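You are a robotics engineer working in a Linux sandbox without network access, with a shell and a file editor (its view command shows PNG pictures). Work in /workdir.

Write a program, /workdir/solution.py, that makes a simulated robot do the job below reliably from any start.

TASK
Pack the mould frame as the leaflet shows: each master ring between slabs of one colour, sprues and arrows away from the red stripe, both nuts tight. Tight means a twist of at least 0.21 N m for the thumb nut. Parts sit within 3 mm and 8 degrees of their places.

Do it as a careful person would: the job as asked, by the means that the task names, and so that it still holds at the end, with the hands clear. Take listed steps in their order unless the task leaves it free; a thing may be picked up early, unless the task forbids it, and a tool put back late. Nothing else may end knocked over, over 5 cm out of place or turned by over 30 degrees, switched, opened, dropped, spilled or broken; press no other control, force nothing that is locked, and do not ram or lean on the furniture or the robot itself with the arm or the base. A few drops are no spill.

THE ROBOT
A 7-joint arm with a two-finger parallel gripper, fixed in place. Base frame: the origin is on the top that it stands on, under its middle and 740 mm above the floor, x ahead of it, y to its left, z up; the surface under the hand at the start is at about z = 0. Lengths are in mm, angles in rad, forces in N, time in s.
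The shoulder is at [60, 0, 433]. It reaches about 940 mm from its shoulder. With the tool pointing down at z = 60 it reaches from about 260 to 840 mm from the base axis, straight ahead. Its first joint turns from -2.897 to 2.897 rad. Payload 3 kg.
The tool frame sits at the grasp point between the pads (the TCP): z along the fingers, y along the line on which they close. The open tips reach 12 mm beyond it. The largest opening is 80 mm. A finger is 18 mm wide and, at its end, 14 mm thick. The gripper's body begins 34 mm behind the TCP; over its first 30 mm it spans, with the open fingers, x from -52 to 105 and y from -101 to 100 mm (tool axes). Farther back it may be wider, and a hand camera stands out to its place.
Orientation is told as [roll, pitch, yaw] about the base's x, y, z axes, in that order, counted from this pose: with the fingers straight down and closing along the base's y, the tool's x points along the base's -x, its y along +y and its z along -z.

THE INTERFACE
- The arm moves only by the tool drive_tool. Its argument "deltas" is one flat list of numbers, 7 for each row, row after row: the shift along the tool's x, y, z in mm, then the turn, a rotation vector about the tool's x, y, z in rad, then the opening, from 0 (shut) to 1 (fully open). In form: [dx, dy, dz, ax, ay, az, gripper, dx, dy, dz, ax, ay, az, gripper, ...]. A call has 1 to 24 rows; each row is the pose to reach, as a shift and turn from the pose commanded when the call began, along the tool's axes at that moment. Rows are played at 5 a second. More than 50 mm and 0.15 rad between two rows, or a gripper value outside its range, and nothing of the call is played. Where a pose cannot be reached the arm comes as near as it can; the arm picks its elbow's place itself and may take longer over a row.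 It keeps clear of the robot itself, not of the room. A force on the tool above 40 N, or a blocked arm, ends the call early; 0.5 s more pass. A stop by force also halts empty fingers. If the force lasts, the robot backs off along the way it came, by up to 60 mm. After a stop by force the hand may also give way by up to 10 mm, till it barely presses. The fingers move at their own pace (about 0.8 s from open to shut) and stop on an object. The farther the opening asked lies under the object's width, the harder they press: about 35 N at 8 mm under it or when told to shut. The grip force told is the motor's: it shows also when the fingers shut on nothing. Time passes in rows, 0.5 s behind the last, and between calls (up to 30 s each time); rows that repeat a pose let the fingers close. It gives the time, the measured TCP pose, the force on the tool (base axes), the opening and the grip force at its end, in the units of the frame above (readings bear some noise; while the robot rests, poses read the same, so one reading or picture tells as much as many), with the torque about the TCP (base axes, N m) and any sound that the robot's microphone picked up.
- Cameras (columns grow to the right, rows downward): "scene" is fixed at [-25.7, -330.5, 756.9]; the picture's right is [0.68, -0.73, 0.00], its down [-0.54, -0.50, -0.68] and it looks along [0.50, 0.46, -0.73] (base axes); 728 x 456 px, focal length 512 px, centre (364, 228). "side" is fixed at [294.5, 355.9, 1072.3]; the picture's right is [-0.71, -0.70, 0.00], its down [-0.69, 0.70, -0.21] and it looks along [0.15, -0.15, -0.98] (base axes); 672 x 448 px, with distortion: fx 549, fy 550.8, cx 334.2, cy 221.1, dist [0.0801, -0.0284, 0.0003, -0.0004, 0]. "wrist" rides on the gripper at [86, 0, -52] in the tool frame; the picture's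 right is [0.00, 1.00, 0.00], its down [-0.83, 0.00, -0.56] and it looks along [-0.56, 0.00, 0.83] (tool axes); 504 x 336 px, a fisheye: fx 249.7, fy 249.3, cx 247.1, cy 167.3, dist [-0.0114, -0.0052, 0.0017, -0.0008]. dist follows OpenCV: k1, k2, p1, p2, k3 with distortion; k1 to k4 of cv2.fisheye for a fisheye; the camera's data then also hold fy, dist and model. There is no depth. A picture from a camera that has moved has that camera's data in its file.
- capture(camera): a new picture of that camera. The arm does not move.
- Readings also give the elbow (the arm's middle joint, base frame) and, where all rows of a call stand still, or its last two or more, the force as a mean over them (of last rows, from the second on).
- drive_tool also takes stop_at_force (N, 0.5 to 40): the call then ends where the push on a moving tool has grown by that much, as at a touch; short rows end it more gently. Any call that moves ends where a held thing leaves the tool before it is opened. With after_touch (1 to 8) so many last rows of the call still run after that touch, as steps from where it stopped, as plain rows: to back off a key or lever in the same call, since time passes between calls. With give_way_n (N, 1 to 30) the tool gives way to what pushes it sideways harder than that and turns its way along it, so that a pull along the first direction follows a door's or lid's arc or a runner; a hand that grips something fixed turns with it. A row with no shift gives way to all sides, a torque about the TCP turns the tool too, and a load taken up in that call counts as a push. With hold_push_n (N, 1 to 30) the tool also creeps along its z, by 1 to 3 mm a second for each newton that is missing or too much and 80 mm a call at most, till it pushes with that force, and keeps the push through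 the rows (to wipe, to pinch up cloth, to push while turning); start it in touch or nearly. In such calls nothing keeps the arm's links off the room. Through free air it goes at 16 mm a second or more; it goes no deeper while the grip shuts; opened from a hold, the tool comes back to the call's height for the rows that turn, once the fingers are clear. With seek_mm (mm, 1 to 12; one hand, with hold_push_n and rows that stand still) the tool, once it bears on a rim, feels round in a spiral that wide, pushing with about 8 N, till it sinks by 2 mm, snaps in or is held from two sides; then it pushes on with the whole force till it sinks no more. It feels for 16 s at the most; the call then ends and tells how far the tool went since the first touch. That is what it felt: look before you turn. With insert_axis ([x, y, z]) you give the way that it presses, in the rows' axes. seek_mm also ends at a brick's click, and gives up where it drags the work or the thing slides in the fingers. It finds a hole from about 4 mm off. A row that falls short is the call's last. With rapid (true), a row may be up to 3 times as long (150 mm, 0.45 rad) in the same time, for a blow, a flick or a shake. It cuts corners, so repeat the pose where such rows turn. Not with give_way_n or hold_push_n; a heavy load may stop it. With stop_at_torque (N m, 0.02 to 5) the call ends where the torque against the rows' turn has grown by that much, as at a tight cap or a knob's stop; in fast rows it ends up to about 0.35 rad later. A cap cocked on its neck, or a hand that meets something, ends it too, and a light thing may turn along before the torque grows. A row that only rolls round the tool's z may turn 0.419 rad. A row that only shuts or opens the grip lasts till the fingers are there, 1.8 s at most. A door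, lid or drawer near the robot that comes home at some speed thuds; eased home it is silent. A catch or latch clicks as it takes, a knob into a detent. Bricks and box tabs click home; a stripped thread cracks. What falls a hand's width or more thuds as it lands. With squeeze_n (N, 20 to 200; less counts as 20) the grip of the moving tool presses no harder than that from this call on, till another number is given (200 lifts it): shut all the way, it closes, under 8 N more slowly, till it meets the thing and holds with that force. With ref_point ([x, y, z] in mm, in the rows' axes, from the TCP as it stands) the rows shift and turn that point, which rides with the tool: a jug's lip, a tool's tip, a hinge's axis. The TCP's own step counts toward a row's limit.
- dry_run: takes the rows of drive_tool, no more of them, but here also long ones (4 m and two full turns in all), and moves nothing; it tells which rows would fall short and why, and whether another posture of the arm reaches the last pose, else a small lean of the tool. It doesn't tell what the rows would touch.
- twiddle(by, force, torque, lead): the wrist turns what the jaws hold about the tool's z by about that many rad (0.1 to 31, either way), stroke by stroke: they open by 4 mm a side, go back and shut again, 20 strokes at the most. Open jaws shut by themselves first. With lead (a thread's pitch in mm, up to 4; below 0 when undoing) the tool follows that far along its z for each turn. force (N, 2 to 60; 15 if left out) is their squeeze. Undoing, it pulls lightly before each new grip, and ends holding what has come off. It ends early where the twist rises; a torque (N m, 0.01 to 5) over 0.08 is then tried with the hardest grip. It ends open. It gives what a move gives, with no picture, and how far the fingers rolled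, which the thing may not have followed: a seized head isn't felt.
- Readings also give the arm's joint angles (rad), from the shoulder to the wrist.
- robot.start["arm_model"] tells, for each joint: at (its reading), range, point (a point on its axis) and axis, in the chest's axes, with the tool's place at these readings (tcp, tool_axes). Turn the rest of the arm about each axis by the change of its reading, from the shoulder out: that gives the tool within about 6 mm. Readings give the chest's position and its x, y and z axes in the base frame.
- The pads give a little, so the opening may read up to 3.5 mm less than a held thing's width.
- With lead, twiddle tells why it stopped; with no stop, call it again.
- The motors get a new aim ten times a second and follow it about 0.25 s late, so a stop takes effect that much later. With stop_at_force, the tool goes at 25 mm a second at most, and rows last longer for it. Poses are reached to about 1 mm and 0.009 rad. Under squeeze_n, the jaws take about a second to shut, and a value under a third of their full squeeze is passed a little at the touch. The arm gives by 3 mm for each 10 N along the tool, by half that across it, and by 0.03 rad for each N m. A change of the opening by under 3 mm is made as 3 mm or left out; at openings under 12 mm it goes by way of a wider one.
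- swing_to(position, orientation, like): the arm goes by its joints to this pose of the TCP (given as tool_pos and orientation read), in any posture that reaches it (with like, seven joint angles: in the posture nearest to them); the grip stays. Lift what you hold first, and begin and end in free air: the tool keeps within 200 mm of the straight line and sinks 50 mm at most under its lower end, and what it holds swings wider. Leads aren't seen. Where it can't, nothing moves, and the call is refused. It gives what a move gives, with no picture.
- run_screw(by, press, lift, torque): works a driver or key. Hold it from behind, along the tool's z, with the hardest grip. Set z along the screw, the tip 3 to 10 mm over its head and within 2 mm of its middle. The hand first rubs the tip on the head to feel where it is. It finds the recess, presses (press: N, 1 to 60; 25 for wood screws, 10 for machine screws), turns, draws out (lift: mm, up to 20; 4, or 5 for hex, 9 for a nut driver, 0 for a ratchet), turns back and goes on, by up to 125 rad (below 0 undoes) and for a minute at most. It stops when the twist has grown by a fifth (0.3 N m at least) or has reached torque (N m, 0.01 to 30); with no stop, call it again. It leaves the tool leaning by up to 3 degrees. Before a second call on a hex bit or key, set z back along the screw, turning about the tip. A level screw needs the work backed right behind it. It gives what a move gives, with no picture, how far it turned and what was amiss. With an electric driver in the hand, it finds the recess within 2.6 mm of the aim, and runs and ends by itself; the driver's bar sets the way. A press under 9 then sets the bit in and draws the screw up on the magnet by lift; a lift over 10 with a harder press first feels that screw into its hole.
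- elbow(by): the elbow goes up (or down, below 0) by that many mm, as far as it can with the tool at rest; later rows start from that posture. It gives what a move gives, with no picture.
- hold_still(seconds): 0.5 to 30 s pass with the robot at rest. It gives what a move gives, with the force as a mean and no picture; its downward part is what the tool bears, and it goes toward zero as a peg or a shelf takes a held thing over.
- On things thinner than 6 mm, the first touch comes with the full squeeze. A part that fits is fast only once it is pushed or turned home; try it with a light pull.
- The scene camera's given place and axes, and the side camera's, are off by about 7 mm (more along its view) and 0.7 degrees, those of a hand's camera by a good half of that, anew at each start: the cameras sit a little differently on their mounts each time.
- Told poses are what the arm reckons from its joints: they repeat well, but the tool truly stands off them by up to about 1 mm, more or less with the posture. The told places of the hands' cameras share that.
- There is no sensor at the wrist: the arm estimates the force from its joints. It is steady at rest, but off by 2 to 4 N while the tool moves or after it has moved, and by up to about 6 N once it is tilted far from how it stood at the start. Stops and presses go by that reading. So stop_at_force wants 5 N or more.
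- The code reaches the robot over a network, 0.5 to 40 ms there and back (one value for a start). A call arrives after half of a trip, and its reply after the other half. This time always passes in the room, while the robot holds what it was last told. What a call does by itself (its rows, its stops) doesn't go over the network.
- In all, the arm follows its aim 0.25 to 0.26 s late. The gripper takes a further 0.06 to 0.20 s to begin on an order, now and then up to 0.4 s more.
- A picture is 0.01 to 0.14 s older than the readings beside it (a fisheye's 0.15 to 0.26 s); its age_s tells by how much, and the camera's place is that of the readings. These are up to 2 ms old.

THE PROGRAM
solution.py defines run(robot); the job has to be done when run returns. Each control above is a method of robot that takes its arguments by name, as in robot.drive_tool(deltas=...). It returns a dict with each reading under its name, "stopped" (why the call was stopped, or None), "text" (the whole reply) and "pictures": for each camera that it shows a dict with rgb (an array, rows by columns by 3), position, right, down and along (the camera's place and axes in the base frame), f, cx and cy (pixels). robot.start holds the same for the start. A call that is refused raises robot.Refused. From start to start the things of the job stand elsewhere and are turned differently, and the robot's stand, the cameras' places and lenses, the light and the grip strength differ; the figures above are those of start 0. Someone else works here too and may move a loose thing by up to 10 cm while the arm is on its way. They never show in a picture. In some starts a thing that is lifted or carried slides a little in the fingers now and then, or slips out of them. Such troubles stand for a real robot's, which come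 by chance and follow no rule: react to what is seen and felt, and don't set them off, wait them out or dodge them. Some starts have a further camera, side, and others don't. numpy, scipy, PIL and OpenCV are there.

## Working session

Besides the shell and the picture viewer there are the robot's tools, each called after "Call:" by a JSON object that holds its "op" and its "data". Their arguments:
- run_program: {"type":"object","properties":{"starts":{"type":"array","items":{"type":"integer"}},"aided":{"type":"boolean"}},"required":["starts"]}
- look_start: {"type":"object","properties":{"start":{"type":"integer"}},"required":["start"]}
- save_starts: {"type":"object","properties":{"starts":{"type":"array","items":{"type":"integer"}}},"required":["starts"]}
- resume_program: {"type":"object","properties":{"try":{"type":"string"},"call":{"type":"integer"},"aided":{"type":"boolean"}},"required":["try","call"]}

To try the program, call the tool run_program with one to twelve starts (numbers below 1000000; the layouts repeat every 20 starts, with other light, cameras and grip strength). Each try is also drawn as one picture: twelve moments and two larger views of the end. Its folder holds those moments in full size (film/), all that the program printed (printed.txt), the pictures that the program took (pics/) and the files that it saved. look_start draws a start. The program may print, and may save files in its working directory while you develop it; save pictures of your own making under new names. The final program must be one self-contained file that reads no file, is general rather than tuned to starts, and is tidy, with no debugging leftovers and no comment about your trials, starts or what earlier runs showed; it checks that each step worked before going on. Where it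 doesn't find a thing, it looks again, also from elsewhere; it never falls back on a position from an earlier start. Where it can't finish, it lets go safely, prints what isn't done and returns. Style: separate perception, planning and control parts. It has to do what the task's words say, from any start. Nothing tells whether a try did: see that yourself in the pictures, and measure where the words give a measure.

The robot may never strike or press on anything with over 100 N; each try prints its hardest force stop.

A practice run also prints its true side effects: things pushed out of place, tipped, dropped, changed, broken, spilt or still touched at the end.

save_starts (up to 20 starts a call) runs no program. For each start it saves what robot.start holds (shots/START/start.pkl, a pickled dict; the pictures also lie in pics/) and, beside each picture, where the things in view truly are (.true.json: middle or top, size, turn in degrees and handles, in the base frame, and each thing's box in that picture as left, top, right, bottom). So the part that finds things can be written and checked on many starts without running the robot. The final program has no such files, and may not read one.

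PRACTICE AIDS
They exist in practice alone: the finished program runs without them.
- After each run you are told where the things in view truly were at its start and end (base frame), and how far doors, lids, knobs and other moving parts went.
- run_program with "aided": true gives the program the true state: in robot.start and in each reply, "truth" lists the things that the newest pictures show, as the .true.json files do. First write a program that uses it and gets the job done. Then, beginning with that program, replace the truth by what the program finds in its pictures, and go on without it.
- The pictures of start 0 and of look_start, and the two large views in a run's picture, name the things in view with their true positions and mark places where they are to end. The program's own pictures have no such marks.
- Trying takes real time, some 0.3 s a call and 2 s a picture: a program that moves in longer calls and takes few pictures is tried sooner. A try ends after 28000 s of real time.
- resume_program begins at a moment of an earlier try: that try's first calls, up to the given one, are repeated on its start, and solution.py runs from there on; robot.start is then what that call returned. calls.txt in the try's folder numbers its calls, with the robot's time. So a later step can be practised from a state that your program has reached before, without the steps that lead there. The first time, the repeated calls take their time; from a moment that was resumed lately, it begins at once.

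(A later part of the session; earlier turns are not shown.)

Call:
{"op": "run_program", "data": {"starts": [2004,3083,3097,388,2003,2006,101,106,118,1210,33,28], "aided": true}}

```text
start 2004: the program ran to its end; ended at 490 s after 251 calls; force stops 0; side effects: none; picture: runs/060_start2004/film.png
truly, at the start (base frame, mm): guide pin middle [820.0, 219.0, 23.0], turned 53.0 degrees; guide pin middle [784.0, 172.0, 23.0], turned 53.0 degrees; window frame middle [236.0, 11.0, 6.0], turned -129.0 degrees; window frame middle [369.0, -121.0, 6.0], turned -138.0 degrees; pink rubber bed middle [476.0, 302.0, 6.0], turned -121.0 degrees; pink rubber cover middle [744.0, 273.0, 6.0], turned -143.0 degrees; master ring middle [428.0, 250.0, 5.0], turned 127.0 degrees; orange rubber bed middle [562.0, 378.0, 6.0], turned -121.0 degrees; orange rubber cover middle [797.0, 336.0, 6.0], turned -164.0 degrees; master ring middle [463.0, 215.0, 5.0], turned 140.0 degrees; blue rubber bed middle [645.0, 460.0, 6.0], turned -169.0 degrees; blue rubber cover middle [696.0, 217.0, 6.0], turned -133.0 degrees; master ring middle [365.0, 121.0, 5.0], turned 158.0 degrees; press plate middle [612.0, 17.0, 14.0], turned -131.0 degrees; thumb nut middle [514.0, -132.0, 8.0], turned 58.0 degrees; thumb nut middle [415.0, -190.0, 8.0], turned 58.0 degrees
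truly, at the end (base frame, mm): guide pin middle [614.0, 112.0, 4.0], turned -35.0 degrees; guide pin middle [581.0, 206.0, 24.0], turned 70.0 degrees; window frame middle [236.0, 11.0, 6.0], turned -129.0 degrees; window frame middle [369.0, -121.0, 6.0], turned -138.0 degrees; pink rubber bed middle [476.0, 302.0, 6.0], turned -121.0 degrees; pink rubber cover middle [744.0, 273.0, 6.0], turned -143.0 degrees; master ring middle [428.0, 250.0, 5.0], turned 127.0 degrees; orange rubber bed middle [562.0, 378.0, 6.0], turned -121.0 degrees; orange rubber cover middle [797.0, 336.0, 6.0], turned -164.0 degrees; master ring middle [463.0, 215.0, 5.0], turned 140.0 degrees; blue rubber bed middle [645.0, 460.0, 6.0], turned -169.0 degrees; blue rubber cover middle [696.0, 217.0, 6.0], turned -133.0 degrees; master ring middle [365.0, 121.0, 5.0], turned 158.0 degrees; press plate middle [612.0, 17.0, 14.0], turned -131.0 degrees; thumb nut middle [514.0, -132.0, 8.0], turned 58.0 degrees; thumb nut middle [415.0, -190.0, 8.0], turned 58.0 degrees
guide pin: stopped in row 18: the held thing left the tool; the commanded pose is now the measured one
guide pin: the hand cannot get at the guide pin
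guide pin: the hand cannot get at the guide pin
guide pin: the hand cannot get at the guide pin
guide pin: the hand cannot get at the guide pin
guide pin: the hand cannot get at the guide pin
guide pin: the hand cannot get at the guide pin
guide pin: the hand cannot get at the guide pin
guide pin: the hand cannot get at the guide pin
guide pin: the hand cannot get at the guide pin
guide pin: the hand cannot get at the guide pin
guide pin: the hand cannot get at the guide pin

start 3083: the program ran to its end; ended at 4500 s after 1841 calls; force stops 0; side effects: mf master2 is still touched; picture: runs/060_start3083/film.png
truly, at the start (base frame, mm): guide pin middle [744.0, -361.0, 23.0], turned 26.0 degrees; guide pin middle [690.0, -388.0, 23.0], turned 26.0 degrees; window frame middle [212.0, -175.0, 6.0], turned 180.0 degrees; window frame middle [167.0, -295.0, 6.0], turned -177.0 degrees; pink rubber bed middle [634.0, -155.0, 6.0], turned 165.0 degrees; pink rubber cover middle [709.0, -242.0, 6.0], turned -180.0 degrees; master ring middle [451.0, -79.0, 5.0], turned 72.0 degrees; orange rubber bed middle [582.0, -27.0, 6.0], turned 172.0 degrees; orange rubber cover middle [815.0, -280.0, 6.0], turned 165.0 degrees; master ring middle [486.0, -145.0, 5.0], turned 54.0 degrees; blue rubber bed middle [754.0, -72.0, 6.0], turned -159.0 degrees; blue rubber cover middle [642.0, -243.0, 6.0], turned -170.0 degrees; master ring middle [402.0, -138.0, 5.0], turned 94.0 degrees; press plate middle [460.0, -370.0, 14.0], turned 175.0 degrees; thumb nut middle [307.0, -384.0, 8.0], turned 2.0 degrees; thumb nut middle [192.0, -408.0, 8.0], turned -16.0 degrees
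truly, at the end (base frame, mm): guide pin middle [364.0, -273.0, 24.0], turned -25.0 degrees; guide pin middle [556.0, -215.0, 24.0], turned 54.0 degrees; window frame middle [212.0, -175.0, 6.0], turned 180.0 degrees; window frame middle [461.0, -245.0, 20.0], turned 180.0 degrees; pink rubber bed middle [519.0, -245.0, 20.0], turned 180.0 degrees; pink rubber cover middle [709.0, -242.0, 6.0], turned -180.0 degrees; master ring middle [524.0, -248.0, 28.0], turned -158.0 degrees; orange rubber bed middle [460.0, -244.0, 20.0], turned 180.0 degrees; orange rubber cover middle [815.0, -280.0, 6.0], turned 165.0 degrees; master ring middle [489.0, -148.0, 5.0], turned 43.0 degrees; blue rubber bed middle [402.0, -244.0, 20.0], turned 180.0 degrees; blue rubber cover middle [642.0, -243.0, 6.0], turned -170.0 degrees; master ring middle [518.0, -249.0, 45.0], turned -179.0 degrees; press plate middle [460.0, -370.0, 14.0], turned 175.0 degrees; thumb nut middle [307.0, -384.0, 8.0], turned 2.0 degrees; thumb nut middle [192.0, -408.0, 8.0], turned -16.0 degrees
master ring: the master ring does not sit in its place
master ring: the master ring does not go in
master ring: stopped in row 5: the held thing left the tool; the commanded pose is now the measured one
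master ring: the master ring sits askew in the fingers
master ring: the master ring sits askew in the fingers
master ring: the master ring does not go in
master ring: the master ring does not go in
master ring: the master ring sits askew in the fingers
master ring: the master ring sits askew in the fingers
master ring: the master ring sits askew in the fingers
master ring: the master ring sits askew in the fingers
master ring: the master ring sits askew in the fingers

start 3097: the program ran to its end; ended at 1244 s after 883 calls; force stops 0; side effects: none; picture: runs/060_start3097/film.png
truly, at the start (base frame, mm): guide pin middle [805.0, 267.0, 23.0], turned 38.0 degrees; guide pin middle [758.0, 230.0, 23.0], turned 38.0 degrees; window frame middle [233.0, 34.0, 6.0], turned -133.0 degrees; window frame middle [348.0, -87.0, 6.0], turned -132.0 degrees; pink rubber bed middle [435.0, 339.0, 6.0], turned -139.0 degrees; pink rubber cover middle [736.0, 145.0, 6.0], turned -162.0 degrees; master ring middle [428.0, 238.0, 5.0], turned 123.0 degrees; orange rubber bed middle [500.0, 408.0, 6.0], turned -128.0 degrees; orange rubber cover middle [822.0, 336.0, 6.0], turned -133.0 degrees; master ring middle [500.0, 243.0, 5.0], turned 126.0 degrees; blue rubber bed middle [738.0, 388.0, 6.0], turned -115.0 degrees; blue rubber cover middle [683.0, 275.0, 6.0], turned -112.0 degrees; master ring middle [377.0, 167.0, 5.0], turned 123.0 degrees; press plate middle [611.0, 14.0, 14.0], turned -139.0 degrees; thumb nut middle [492.0, -84.0, 8.0], turned 35.0 degrees; thumb nut middle [448.0, -194.0, 8.0], turned 6.0 degrees
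truly, at the end (base frame, mm): guide pin middle [486.0, 29.0, 24.0], turned -25.0 degrees; guide pin middle [580.0, 206.0, 24.0], turned 40.0 degrees; window frame middle [533.0, 118.0, 32.0], turned -135.0 degrees; window frame middle [533.0, 118.0, 20.0], turned -135.0 degrees; pink rubber bed middle [574.0, 159.0, 20.0], turned -135.0 degrees; pink rubber cover middle [574.0, 159.0, 32.0], turned -135.0 degrees; master ring middle [577.0, 156.0, 26.0], turned -135.0 degrees; orange rubber bed middle [533.0, 117.0, 20.0], turned -135.0 degrees; orange rubber cover middle [533.0, 117.0, 32.0], turned -135.0 degrees; master ring middle [496.0, 73.0, 26.0], turned -134.0 degrees; blue rubber bed middle [492.0, 77.0, 20.0], turned -135.0 degrees; blue rubber cover middle [492.0, 77.0, 32.0], turned -135.0 degrees; master ring middle [536.0, 115.0, 26.0], turned -135.0 degrees; press plate middle [533.0, 118.0, 52.0], turned -135.0 degrees; thumb nut middle [601.0, 185.0, 52.0], turned -102.0 degrees; thumb nut middle [465.0, 49.0, 52.0], turned -157.0 degrees
master ring: the master ring does not sit in its place

start 388: the program ran to its end; ended at 734 s after 426 calls; force stops 0; side effects: none; picture: runs/060_start388/film.png
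truly, at the start (base frame, mm): guide pin middle [358.0, 749.0, 23.0], turned 88.0 degrees; guide pin middle [355.0, 689.0, 23.0], turned 88.0 degrees; window frame middle [54.0, 315.0, 6.0], turned -90.0 degrees; window frame middle [275.0, 192.0, 6.0], turned -80.0 degrees; pink rubber bed middle [91.0, 626.0, 6.0], turned -60.0 degrees; pink rubber cover middle [279.0, 706.0, 6.0], turned -96.0 degrees; master ring middle [75.0, 506.0, 5.0], turned 146.0 degrees; orange rubber bed middle [121.0, 714.0, 6.0], turned -93.0 degrees; orange rubber cover middle [274.0, 787.0, 6.0], turned -124.0 degrees; master ring middle [155.0, 468.0, 5.0], turned -171.0 degrees; blue rubber bed middle [120.0, 813.0, 6.0], turned -105.0 degrees; blue rubber cover middle [265.0, 628.0, 6.0], turned -87.0 degrees; master ring middle [128.0, 364.0, 5.0], turned -176.0 degrees; press plate middle [364.0, 442.0, 14.0], turned -87.0 degrees; thumb nut middle [371.0, 294.0, 8.0], turned 89.0 degrees; thumb nut middle [388.0, 240.0, 8.0], turned 77.0 degrees
truly, at the end (base frame, mm): guide pin middle [273.0, 364.0, 24.0], turned 34.0 degrees; guide pin middle [215.0, 556.0, 24.0], turned 84.0 degrees; window frame middle [54.0, 315.0, 6.0], turned -90.0 degrees; window frame middle [244.0, 461.0, 20.0], turned -90.0 degrees; pink rubber bed middle [243.0, 518.0, 20.0], turned -90.0 degrees; pink rubber cover middle [279.0, 706.0, 6.0], turned -96.0 degrees; master ring middle [75.0, 506.0, 5.0], turned 146.0 degrees; orange rubber bed middle [121.0, 714.0, 6.0], turned -93.0 degrees; orange rubber cover middle [274.0, 787.0, 6.0], turned -124.0 degrees; master ring middle [155.0, 468.0, 5.0], turned -171.0 degrees; blue rubber bed middle [120.0, 813.0, 6.0], turned -105.0 degrees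; blue rubber cover middle [265.0, 628.0, 6.0], turned -87.0 degrees; master ring middle [128.0, 364.0, 5.0], turned -176.0 degrees; press plate middle [364.0, 442.0, 14.0], turned -87.0 degrees; thumb nut middle [371.0, 294.0, 8.0], turned 89.0 degrees; thumb nut middle [388.0, 240.0, 8.0], turned 77.0 degrees
pink bed: the pink bed stands proud
pink bed: the pink bed stands proud
pink bed: the pink bed stands proud
pink bed: the pink bed stands proud
pink bed: the pink bed stands proud
pink bed: the pink bed stands proud
pink bed: the pink bed stands proud
pink bed: the pink bed stands proud
pink bed: the pink bed stands proud
pink bed: the pink bed stands proud
pink bed: the pink bed stands proud
pink bed: the pink bed stands proud

start 2003: the program ran to its end; ended at 1057 s after 780 calls; force stops 0; side effects: none; picture: runs/060_start2003/film.png
truly, at the start (base frame, mm): guide pin middle [744.0, -361.0, 23.0], turned 26.0 degrees; guide pin middle [690.0, -388.0, 23.0], turned 26.0 degrees; window frame middle [212.0, -175.0, 6.0], turned 180.0 degrees; window frame middle [167.0, -295.0, 6.0], turned -177.0 degrees; pink rubber bed middle [634.0, -155.0, 6.0], turned 165.0 degrees; pink rubber cover middle [709.0, -242.0, 6.0], turned -180.0 degrees; master ring middle [451.0, -79.0, 5.0], turned 72.0 degrees; orange rubber bed middle [582.0, -27.0, 6.0], turned 172.0 degrees; orange rubber cover middle [815.0, -280.0, 6.0], turned 165.0 degrees; master ring middle [486.0, -145.0, 5.0], turned 54.0 degrees; blue rubber bed middle [754.0, -72.0, 6.0], turned -159.0 degrees; blue rubber cover middle [642.0, -243.0, 6.0], turned -170.0 degrees; master ring middle [402.0, -138.0, 5.0], turned 94.0 degrees; press plate middle [460.0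, -370.0, 14.0], turned 175.0 degrees; thumb nut middle [307.0, -384.0, 8.0], turned 2.0 degrees; thumb nut middle [192.0, -408.0, 8.0], turned -16.0 degrees
truly, at the end (base frame, mm): guide pin middle [364.0, -273.0, 24.0], turned -40.0 degrees; guide pin middle [556.0, -215.0, 24.0], turned 55.0 degrees; window frame middle [460.0, -244.0, 32.0], turned 180.0 degrees; window frame middle [460.0, -244.0, 20.0], turned 180.0 degrees; pink rubber bed middle [519.0, -244.0, 20.0], turned 180.0 degrees; pink rubber cover middle [518.0, -244.0, 32.0], turned 180.0 degrees; orange rubber bed middle [460.0, -244.0, 20.0], turned 180.0 degrees; orange rubber cover middle [460.0, -244.0, 32.0], turned 180.0 degrees; master ring middle [460.0, -248.0, 26.0], turned 179.0 degrees; blue rubber bed middle [402.0, -244.0, 20.0], turned 180.0 degrees; blue rubber cover middle [402.0, -243.0, 32.0], turned 180.0 degrees; press plate middle [460.0, -244.0, 52.0], turned 180.0 degrees; thumb nut middle [556.0, -244.0, 52.0], turned -141.0 degrees; thumb nut middle [364.0, -244.0, 52.0], turned 167.0 degrees; frame base plate middle [460.0, -244.0, 29.0], turned -180.0 degrees; mould frame leaflet middle [460.0, -538.0, 133.0], turned 180.0 degrees

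start 2006: the program ran to its end; ended at 1205 s after 854 calls; force stops 1, the hardest at 40 N; side effects: none; picture: runs/060_start2006/film.png
truly, at the start (base frame, mm): guide pin middle [749.0, 205.0, 23.0], turned 30.0 degrees; guide pin middle [697.0, 175.0, 23.0], turned 30.0 degrees; window frame middle [237.0, 25.0, 6.0], turned -131.0 degrees; window frame middle [344.0, -82.0, 6.0], turned -140.0 degrees; pink rubber bed middle [398.0, 372.0, 6.0], turned -133.0 degrees; pink rubber cover middle [770.0, 294.0, 6.0], turned -96.0 degrees; master ring middle [460.0, 323.0, 5.0], turned 126.0 degrees; orange rubber bed middle [526.0, 370.0, 6.0], turned -146.0 degrees; orange rubber cover middle [787.0, 405.0, 6.0], turned -154.0 degrees; master ring middle [438.0, 223.0, 5.0], turned 118.0 degrees; blue rubber bed middle [590.0, 480.0, 6.0], turned -145.0 degrees; blue rubber cover middle [625.0, 277.0, 6.0], turned -120.0 degrees; master ring middle [352.0, 168.0, 5.0], turned 166.0 degrees; press plate middle [583.0, 55.0, 14.0], turned -136.0 degrees; thumb nut middle [495.0, -83.0, 8.0], turned 50.0 degrees; thumb nut middle [431.0, -172.0, 8.0], turned 43.0 degrees
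truly, at the end (base frame, mm): guide pin middle [450.0, 64.0, 24.0], turned 20.0 degrees; guide pin middle [545.0, 241.0, 24.0], turned 40.0 degrees; window frame middle [498.0, 153.0, 32.0], turned -135.0 degrees; window frame middle [498.0, 153.0, 20.0], turned -135.0 degrees; pink rubber bed middle [539.0, 194.0, 20.0], turned -135.0 degrees; pink rubber cover middle [539.0, 194.0, 32.0], turned -135.0 degrees; master ring middle [501.0, 150.0, 26.0], turned -134.0 degrees; orange rubber bed middle [498.0, 153.0, 20.0], turned -135.0 degrees; orange rubber cover middle [498.0, 152.0, 32.0], turned -135.0 degrees; master ring middle [460.0, 109.0, 26.0], turned -135.0 degrees; blue rubber bed middle [456.0, 112.0, 20.0], turned -135.0 degrees; blue rubber cover middle [457.0, 112.0, 32.0], turned -135.0 degrees; master ring middle [542.0, 190.0, 26.0], turned -133.0 degrees; press plate middle [497.0, 153.0, 52.0], turned -135.0 degrees; thumb nut middle [430.0, 85.0, 52.0], turned -96.0 degrees; thumb nut middle [565.0, 221.0, 52.0], turned -122.0 degrees
window frame: stopped in row 2: the held thing left the tool; the commanded pose is now the measured one
window frame: the fingers are empty
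window frame: stopped in row 3: the force on the tool passed its limit at 40 N (the readings are from after the stop); the commanded pose is now the measured one

start 101: the program ran to its end; ended at 1421 s after 984 calls; force stops 0; side effects: none; picture: runs/060_start101/film.png
truly, at the start (base frame, mm): guide pin middle [739.0, 236.0, 23.0], turned 47.0 degrees; guide pin middle [699.0, 192.0, 23.0], turned 47.0 degrees; window frame middle [270.0, 17.0, 6.0], turned -137.0 degrees; window frame middle [342.0, -67.0, 6.0], turned -135.0 degrees; pink rubber bed middle [444.0, 356.0, 6.0], turned -151.0 degrees; pink rubber cover middle [696.0, 314.0, 6.0], turned -122.0 degrees; master ring middle [535.0, 316.0, 5.0], turned 132.0 degrees; orange rubber bed middle [551.0, 394.0, 6.0], turned -139.0 degrees; orange rubber cover middle [832.0, 290.0, 6.0], turned -172.0 degrees; master ring middle [393.0, 257.0, 5.0], turned 117.0 degrees; blue rubber bed middle [758.0, 364.0, 6.0], turned -106.0 degrees; blue rubber cover middle [631.0, 254.0, 6.0], turned -133.0 degrees; master ring middle [359.0, 164.0, 5.0], turned 110.0 degrees; press plate middle [577.0, 57.0, 14.0], turned -139.0 degrees; thumb nut middle [458.0, -74.0, 8.0], turned 54.0 degrees; thumb nut middle [435.0, -169.0, 8.0], turned 47.0 degrees
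truly, at the end (base frame, mm): guide pin middle [450.0, 64.0, 24.0], turned 35.0 degrees; guide pin middle [545.0, 241.0, 24.0], turned 44.0 degrees; window frame middle [498.0, 153.0, 32.0], turned -135.0 degrees; window frame middle [498.0, 153.0, 20.0], turned -135.0 degrees; pink rubber bed middle [539.0, 194.0, 20.0], turned -135.0 degrees; pink rubber cover middle [539.0, 195.0, 32.0], turned -135.0 degrees; master ring middle [460.0, 109.0, 26.0], turned -135.0 degrees; orange rubber bed middle [498.0, 153.0, 20.0], turned -135.0 degrees; orange rubber cover middle [498.0, 153.0, 32.0], turned -135.0 degrees; master ring middle [542.0, 191.0, 26.0], turned -135.0 degrees; blue rubber bed middle [457.0, 112.0, 20.0], turned -135.0 degrees; blue rubber cover middle [457.0, 112.0, 32.0], turned -135.0 degrees; master ring middle [500.0, 150.0, 26.0], turned -135.0 degrees; press plate middle [498.0, 153.0, 52.0], turned -135.0 degrees; thumb nut middle [566.0, 221.0, 52.0], turned -75.0 degrees; thumb nut middle [430.0, 85.0, 52.0], turned -139.0 degrees
blue bed: stopped in row 4: the held thing left the tool; the commanded pose is now the measured one
master ring: the master ring does not sit in its place
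master ring: the fingers are empty
window frame: stopped in row 13: the held thing left the tool; the commanded pose is now the measured one

start 106: the program ran to its end; ended at 1346 s after 914 calls; force stops 1, the hardest at 40 N; side effects: none; picture: runs/060_start106/film.png
truly, at the start (base frame, mm): guide pin middle [749.0, 205.0, 23.0], turned 30.0 degrees; guide pin middle [697.0, 175.0, 23.0], turned 30.0 degrees; window frame middle [237.0, 25.0, 6.0], turned -131.0 degrees; window frame middle [344.0, -82.0, 6.0], turned -140.0 degrees; pink rubber bed middle [398.0, 372.0, 6.0], turned -133.0 degrees; pink rubber cover middle [770.0, 294.0, 6.0], turned -96.0 degrees; master ring middle [460.0, 323.0, 5.0], turned 126.0 degrees; orange rubber bed middle [526.0, 370.0, 6.0], turned -146.0 degrees; orange rubber cover middle [787.0, 405.0, 6.0], turned -154.0 degrees; master ring middle [438.0, 223.0, 5.0], turned 118.0 degrees; blue rubber bed middle [590.0, 480.0, 6.0], turned -145.0 degrees; blue rubber cover middle [625.0, 277.0, 6.0], turned -120.0 degrees; master ring middle [352.0, 168.0, 5.0], turned 166.0 degrees; press plate middle [583.0, 55.0, 14.0], turned -136.0 degrees; thumb nut middle [495.0, -83.0, 8.0], turned 50.0 degrees; thumb nut middle [431.0, -172.0, 8.0], turned 43.0 degrees
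truly, at the end (base frame, mm): guide pin middle [450.0, 65.0, 24.0], turned 20.0 degrees; guide pin middle [545.0, 241.0, 24.0], turned 39.0 degrees; window frame middle [498.0, 153.0, 32.0], turned -135.0 degrees; window frame middle [498.0, 153.0, 20.0], turned -135.0 degrees; pink rubber bed middle [539.0, 194.0, 20.0], turned -135.0 degrees; pink rubber cover middle [539.0, 194.0, 32.0], turned -135.0 degrees; master ring middle [501.0, 150.0, 26.0], turned -135.0 degrees; orange rubber bed middle [498.0, 153.0, 20.0], turned -135.0 degrees; orange rubber cover middle [498.0, 153.0, 32.0], turned -135.0 degrees; master ring middle [461.0, 109.0, 26.0], turned -135.0 degrees; blue rubber bed middle [457.0, 113.0, 20.0], turned -136.0 degrees; blue rubber cover middle [457.0, 113.0, 32.0], turned -135.0 degrees; master ring middle [542.0, 191.0, 26.0], turned -136.0 degrees; press plate middle [498.0, 153.0, 52.0], turned -135.0 degrees; thumb nut middle [566.0, 220.0, 52.0], turned -84.0 degrees; thumb nut middle [430.0, 85.0, 52.0], turned 18.0 degrees
blue bed: the blue bed is gone from its place
master ring: stopped in row 20: the held thing left the tool; the commanded pose is now the measured one
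blue cover: stopped in row 1: the force on the tool passed its limit at 40 N (the readings are from after the stop); the commanded pose is now the measured one
thumb nut: stopped in row 6: the held thing left the tool; the commanded pose is now the measured one
thumb nut: stopped in row 22: the held thing left the tool; the commanded pose is now the measured one

start 118: the program ran to its end; ended at 1396 s after 982 calls; force stops 0; side effects: none; picture: runs/060_start118/film.png
truly, at the start (base frame, mm): guide pin middle [773.0, 218.0, 23.0], turned 46.0 degrees; guide pin middle [731.0, 175.0, 23.0], turned 46.0 degrees; window frame middle [252.0, 45.0, 6.0], turned -141.0 degrees; window frame middle [366.0, -67.0, 6.0], turned -136.0 degrees; pink rubber bed middle [592.0, 299.0, 6.0], turned -113.0 degrees; pink rubber cover middle [705.0, 313.0, 6.0], turned -143.0 degrees; master ring middle [514.0, 329.0, 5.0], turned 124.0 degrees; orange rubber bed middle [549.0, 401.0, 6.0], turned -143.0 degrees; orange rubber cover middle [804.0, 359.0, 6.0], turned -160.0 degrees; master ring middle [417.0, 225.0, 5.0], turned 121.0 degrees; blue rubber bed middle [683.0, 505.0, 6.0], turned -155.0 degrees; blue rubber cover middle [670.0, 221.0, 6.0], turned -129.0 degrees; master ring middle [357.0, 181.0, 5.0], turned 113.0 degrees; press plate middle [587.0, 61.0, 14.0], turned -138.0 degrees; thumb nut middle [504.0, -65.0, 8.0], turned 63.0 degrees; thumb nut middle [416.0, -168.0, 8.0], turned 45.0 degrees
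truly, at the end (base frame, mm): guide pin middle [450.0, 64.0, 24.0], turned 35.0 degrees; guide pin middle [545.0, 241.0, 24.0], turned 70.0 degrees; window frame middle [498.0, 153.0, 32.0], turned -135.0 degrees; window frame middle [498.0, 153.0, 20.0], turned -135.0 degrees; pink rubber bed middle [539.0, 194.0, 20.0], turned -135.0 degrees; pink rubber cover middle [539.0, 194.0, 32.0], turned -135.0 degrees; master ring middle [460.0, 108.0, 26.0], turned -135.0 degrees; orange rubber bed middle [497.0, 153.0, 20.0], turned -135.0 degrees; orange rubber cover middle [497.0, 153.0, 32.0], turned -135.0 degrees; master ring middle [500.0, 150.0, 26.0], turned -135.0 degrees; blue rubber bed middle [457.0, 112.0, 20.0], turned -135.0 degrees; blue rubber cover middle [457.0, 112.0, 32.0], turned -135.0 degrees; master ring middle [542.0, 191.0, 26.0], turned -135.0 degrees; press plate middle [497.0, 153.0, 52.0], turned -135.0 degrees; thumb nut middle [565.0, 221.0, 52.0], turned -47.0 degrees; thumb nut middle [430.0, 85.0, 52.0], turned 27.0 degrees
master ring: the master ring does not sit in its place
window frame: the window frame is gone from its place
window frame: stopped in row 5: the held thing left the tool; the commanded pose is now the measured one
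thumb nut: stopped in row 8: the held thing left the tool; the commanded pose is now the measured one
thumb nut: stopped in row 24: the held thing left the tool; the commanded pose is now the measured one

start 1210: the program ran to its end; ended at 1325 s after 935 calls; force stops 0; side effects: none; picture: runs/060_start1210/film.png
truly, at the start (base frame, mm): guide pin middle [832.0, 217.0, 23.0], turned 19.0 degrees; guide pin middle [775.0, 197.0, 23.0], turned 19.0 degrees; window frame middle [273.0, 19.0, 6.0], turned -104.0 degrees; window frame middle [365.0, -132.0, 6.0], turned -130.0 degrees; pink rubber bed middle [542.0, 361.0, 6.0], turned -132.0 degrees; pink rubber cover middle [727.0, 298.0, 6.0], turned -129.0 degrees; master ring middle [500.0, 261.0, 5.0], turned 119.0 degrees; orange rubber bed middle [656.0, 349.0, 6.0], turned -155.0 degrees; orange rubber cover middle [837.0, 307.0, 6.0], turned -134.0 degrees; master ring middle [459.0, 176.0, 5.0], turned 138.0 degrees; blue rubber bed middle [772.0, 429.0, 6.0], turned -144.0 degrees; blue rubber cover middle [661.0, 240.0, 6.0], turned -129.0 degrees; master ring middle [382.0, 141.0, 5.0], turned 157.0 degrees; press plate middle [620.0, 25.0, 14.0], turned -137.0 degrees; thumb nut middle [517.0, -115.0, 8.0], turned 39.0 degrees; thumb nut middle [460.0, -185.0, 8.0], turned 82.0 degrees
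truly, at the end (base frame, mm): guide pin middle [486.0, 29.0, 24.0], turned -40.0 degrees; guide pin middle [580.0, 206.0, 24.0], turned 40.0 degrees; window frame middle [533.0, 117.0, 32.0], turned -135.0 degrees; window frame middle [532.0, 117.0, 20.0], turned -135.0 degrees; pink rubber bed middle [574.0, 159.0, 20.0], turned -135.0 degrees; pink rubber cover middle [574.0, 159.0, 32.0], turned -135.0 degrees; master ring middle [536.0, 115.0, 26.0], turned -135.0 degrees; orange rubber bed middle [533.0, 118.0, 20.0], turned -135.0 degrees; orange rubber cover middle [533.0, 118.0, 32.0], turned -135.0 degrees; blue rubber bed middle [492.0, 76.0, 20.0], turned -135.0 degrees; blue rubber cover middle [492.0, 76.0, 32.0], turned -135.0 degrees; master ring middle [577.0, 156.0, 26.0], turned -135.0 degrees; press plate middle [533.0, 117.0, 52.0], turned -135.0 degrees; thumb nut middle [601.0, 185.0, 52.0], turned -105.0 degrees; thumb nut middle [465.0, 49.0, 52.0], turned -83.0 degrees; frame base plate middle [533.0, 117.0, 29.0], turned -135.0 degrees
window frame: the window frame is gone from its place
master ring: the master ring does not sit in its place
master ring: stopped in row 1: the held thing left the tool; the commanded pose is now the measured one

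start 33: the program ran to its end; ended at 1247 s after 873 calls; force stops 0; side effects: none; picture: runs/060_start33/film.png
truly, at the start (base frame, mm): guide pin middle [789.0, 227.0, 23.0], turned 62.0 degrees; guide pin middle [761.0, 174.0, 23.0], turned 62.0 degrees; window frame middle [244.0, 81.0, 6.0], turned -141.0 degrees; window frame middle [351.0, -72.0, 6.0], turned -132.0 degrees; pink rubber bed middle [536.0, 334.0, 6.0], turned -131.0 degrees; pink rubber cover middle [739.0, 280.0, 6.0], turned -136.0 degrees; master ring middle [494.0, 267.0, 5.0], turned 151.0 degrees; orange rubber bed middle [670.0, 327.0, 6.0], turned -144.0 degrees; orange rubber cover middle [805.0, 364.0, 6.0], turned -115.0 degrees; master ring middle [544.0, 252.0, 5.0], turned 136.0 degrees; blue rubber bed middle [666.0, 460.0, 6.0], turned -115.0 degrees; blue rubber cover middle [640.0, 239.0, 6.0], turned -130.0 degrees; master ring middle [418.0, 169.0, 5.0], turned 144.0 degrees; press plate middle [634.0, 35.0, 14.0], turned -133.0 degrees; thumb nut middle [476.0, -97.0, 8.0], turned 63.0 degrees; thumb nut middle [441.0, -158.0, 8.0], turned 36.0 degrees
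truly, at the end (base frame, mm): guide pin middle [486.0, 29.0, 24.0], turned 35.0 degrees; guide pin middle [580.0, 206.0, 24.0], turned 70.0 degrees; window frame middle [533.0, 117.0, 32.0], turned -135.0 degrees; window frame middle [533.0, 118.0, 20.0], turned -135.0 degrees; pink rubber bed middle [574.0, 159.0, 20.0], turned -135.0 degrees; pink rubber cover middle [574.0, 159.0, 32.0], turned -135.0 degrees; master ring middle [536.0, 115.0, 26.0], turned -135.0 degrees; orange rubber bed middle [533.0, 117.0, 20.0], turned -135.0 degrees; orange rubber cover middle [533.0, 117.0, 32.0], turned -135.0 degrees; master ring middle [495.0, 74.0, 26.0], turned -135.0 degrees; blue rubber bed middle [492.0, 76.0, 20.0], turned -135.0 degrees; blue rubber cover middle [492.0, 77.0, 32.0], turned -135.0 degrees; master ring middle [577.0, 155.0, 26.0], turned -135.0 degrees; press plate middle [533.0, 117.0, 52.0], turned -135.0 degrees; thumb nut middle [601.0, 185.0, 52.0], turned -46.0 degrees; thumb nut middle [465.0, 49.0, 52.0], turned -115.0 degrees
blue bed: stopped in row 2: the held thing left the tool; the commanded pose is now the measured one
blue bed: the fingers are empty
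master ring: the master ring does not sit in its place
master ring: stopped in row 6: the held thing left the tool; the commanded pose is now the measured one

start 28: the program ran to its end; ended at 2872 s after 1583 calls; force stops 0; side effects: none; picture: runs/060_start28/film.png
truly, at the start (base frame, mm): guide pin middle [358.0, 748.0, 23.0], turned 87.0 degrees; guide pin middle [356.0, 688.0, 23.0], turned 87.0 degrees; window frame middle [54.0, 315.0, 6.0], turned -90.0 degrees; window frame middle [275.0, 192.0, 6.0], turned -80.0 degrees; pink rubber bed middle [91.0, 626.0, 6.0], turned -60.0 degrees; pink rubber cover middle [280.0, 706.0, 6.0], turned -96.0 degrees; master ring middle [75.0, 506.0, 5.0], turned 146.0 degrees; orange rubber bed middle [122.0, 714.0, 6.0], turned -93.0 degrees; orange rubber cover middle [275.0, 787.0, 6.0], turned -124.0 degrees; master ring middle [155.0, 468.0, 5.0], turned -171.0 degrees; blue rubber bed middle [120.0, 813.0, 6.0], turned -105.0 degrees; blue rubber cover middle [265.0, 628.0, 6.0], turned -87.0 degrees; master ring middle [128.0, 364.0, 5.0], turned -176.0 degrees; press plate middle [364.0, 442.0, 14.0], turned -87.0 degrees; thumb nut middle [371.0, 294.0, 8.0], turned 89.0 degrees; thumb nut middle [388.0, 240.0, 8.0], turned 77.0 degrees
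truly, at the end (base frame, mm): guide pin middle [273.0, 364.0, 24.0], turned 20.0 degrees; guide pin middle [215.0, 556.0, 24.0], turned 100.0 degrees; window frame middle [244.0, 460.0, 32.0], turned -90.0 degrees; window frame middle [245.0, 461.0, 20.0], turned -90.0 degrees; pink rubber bed middle [244.0, 519.0, 20.0], turned -90.0 degrees; pink rubber cover middle [244.0, 518.0, 32.0], turned -90.0 degrees; master ring middle [248.0, 519.0, 26.0], turned -90.0 degrees; orange rubber bed middle [244.0, 461.0, 20.0], turned -90.0 degrees; orange rubber cover middle [244.0, 460.0, 32.0], turned -90.0 degrees; master ring middle [249.0, 461.0, 26.0], turned -90.0 degrees; blue rubber bed middle [244.0, 403.0, 20.0], turned -90.0 degrees; blue rubber cover middle [244.0, 403.0, 32.0], turned -90.0 degrees; master ring middle [248.0, 403.0, 26.0], turned -91.0 degrees; press plate middle [244.0, 461.0, 52.0], turned -90.0 degrees; thumb nut middle [244.0, 364.0, 52.0], turned 48.0 degrees; thumb nut middle [244.0, 556.0, 52.0], turned -52.0 degrees
orange bed: the orange bed is gone from its place
master ring: the master ring does not sit in its place
master ring: the hand cannot get at the master ring
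master ring: the master ring does not go in
master ring: the master ring does not go in
master ring: the master ring does not go in
master ring: the master ring does not go in
press plate: stopped in row 1: the held thing left the tool; the commanded pose is now the measured one
press plate: stopped in row 2: the held thing left the tool; the commanded pose is now the measured one
press plate: the fingers are empty
thumb nut: stopped in row 16: the held thing left the tool; the commanded pose is now the measured one
```

```bash
cd /workdir && ls && wc -l src/*
```

```text
dev
pics
runs
shots
solution.py
src
start0
tmp
   110 src/00_head.py
   255 src/10_models.py
   595 src/20_perception.py
   436 src/30_planning.py
   173 src/40_control.py
   527 src/50_job.py
  2096 total
```

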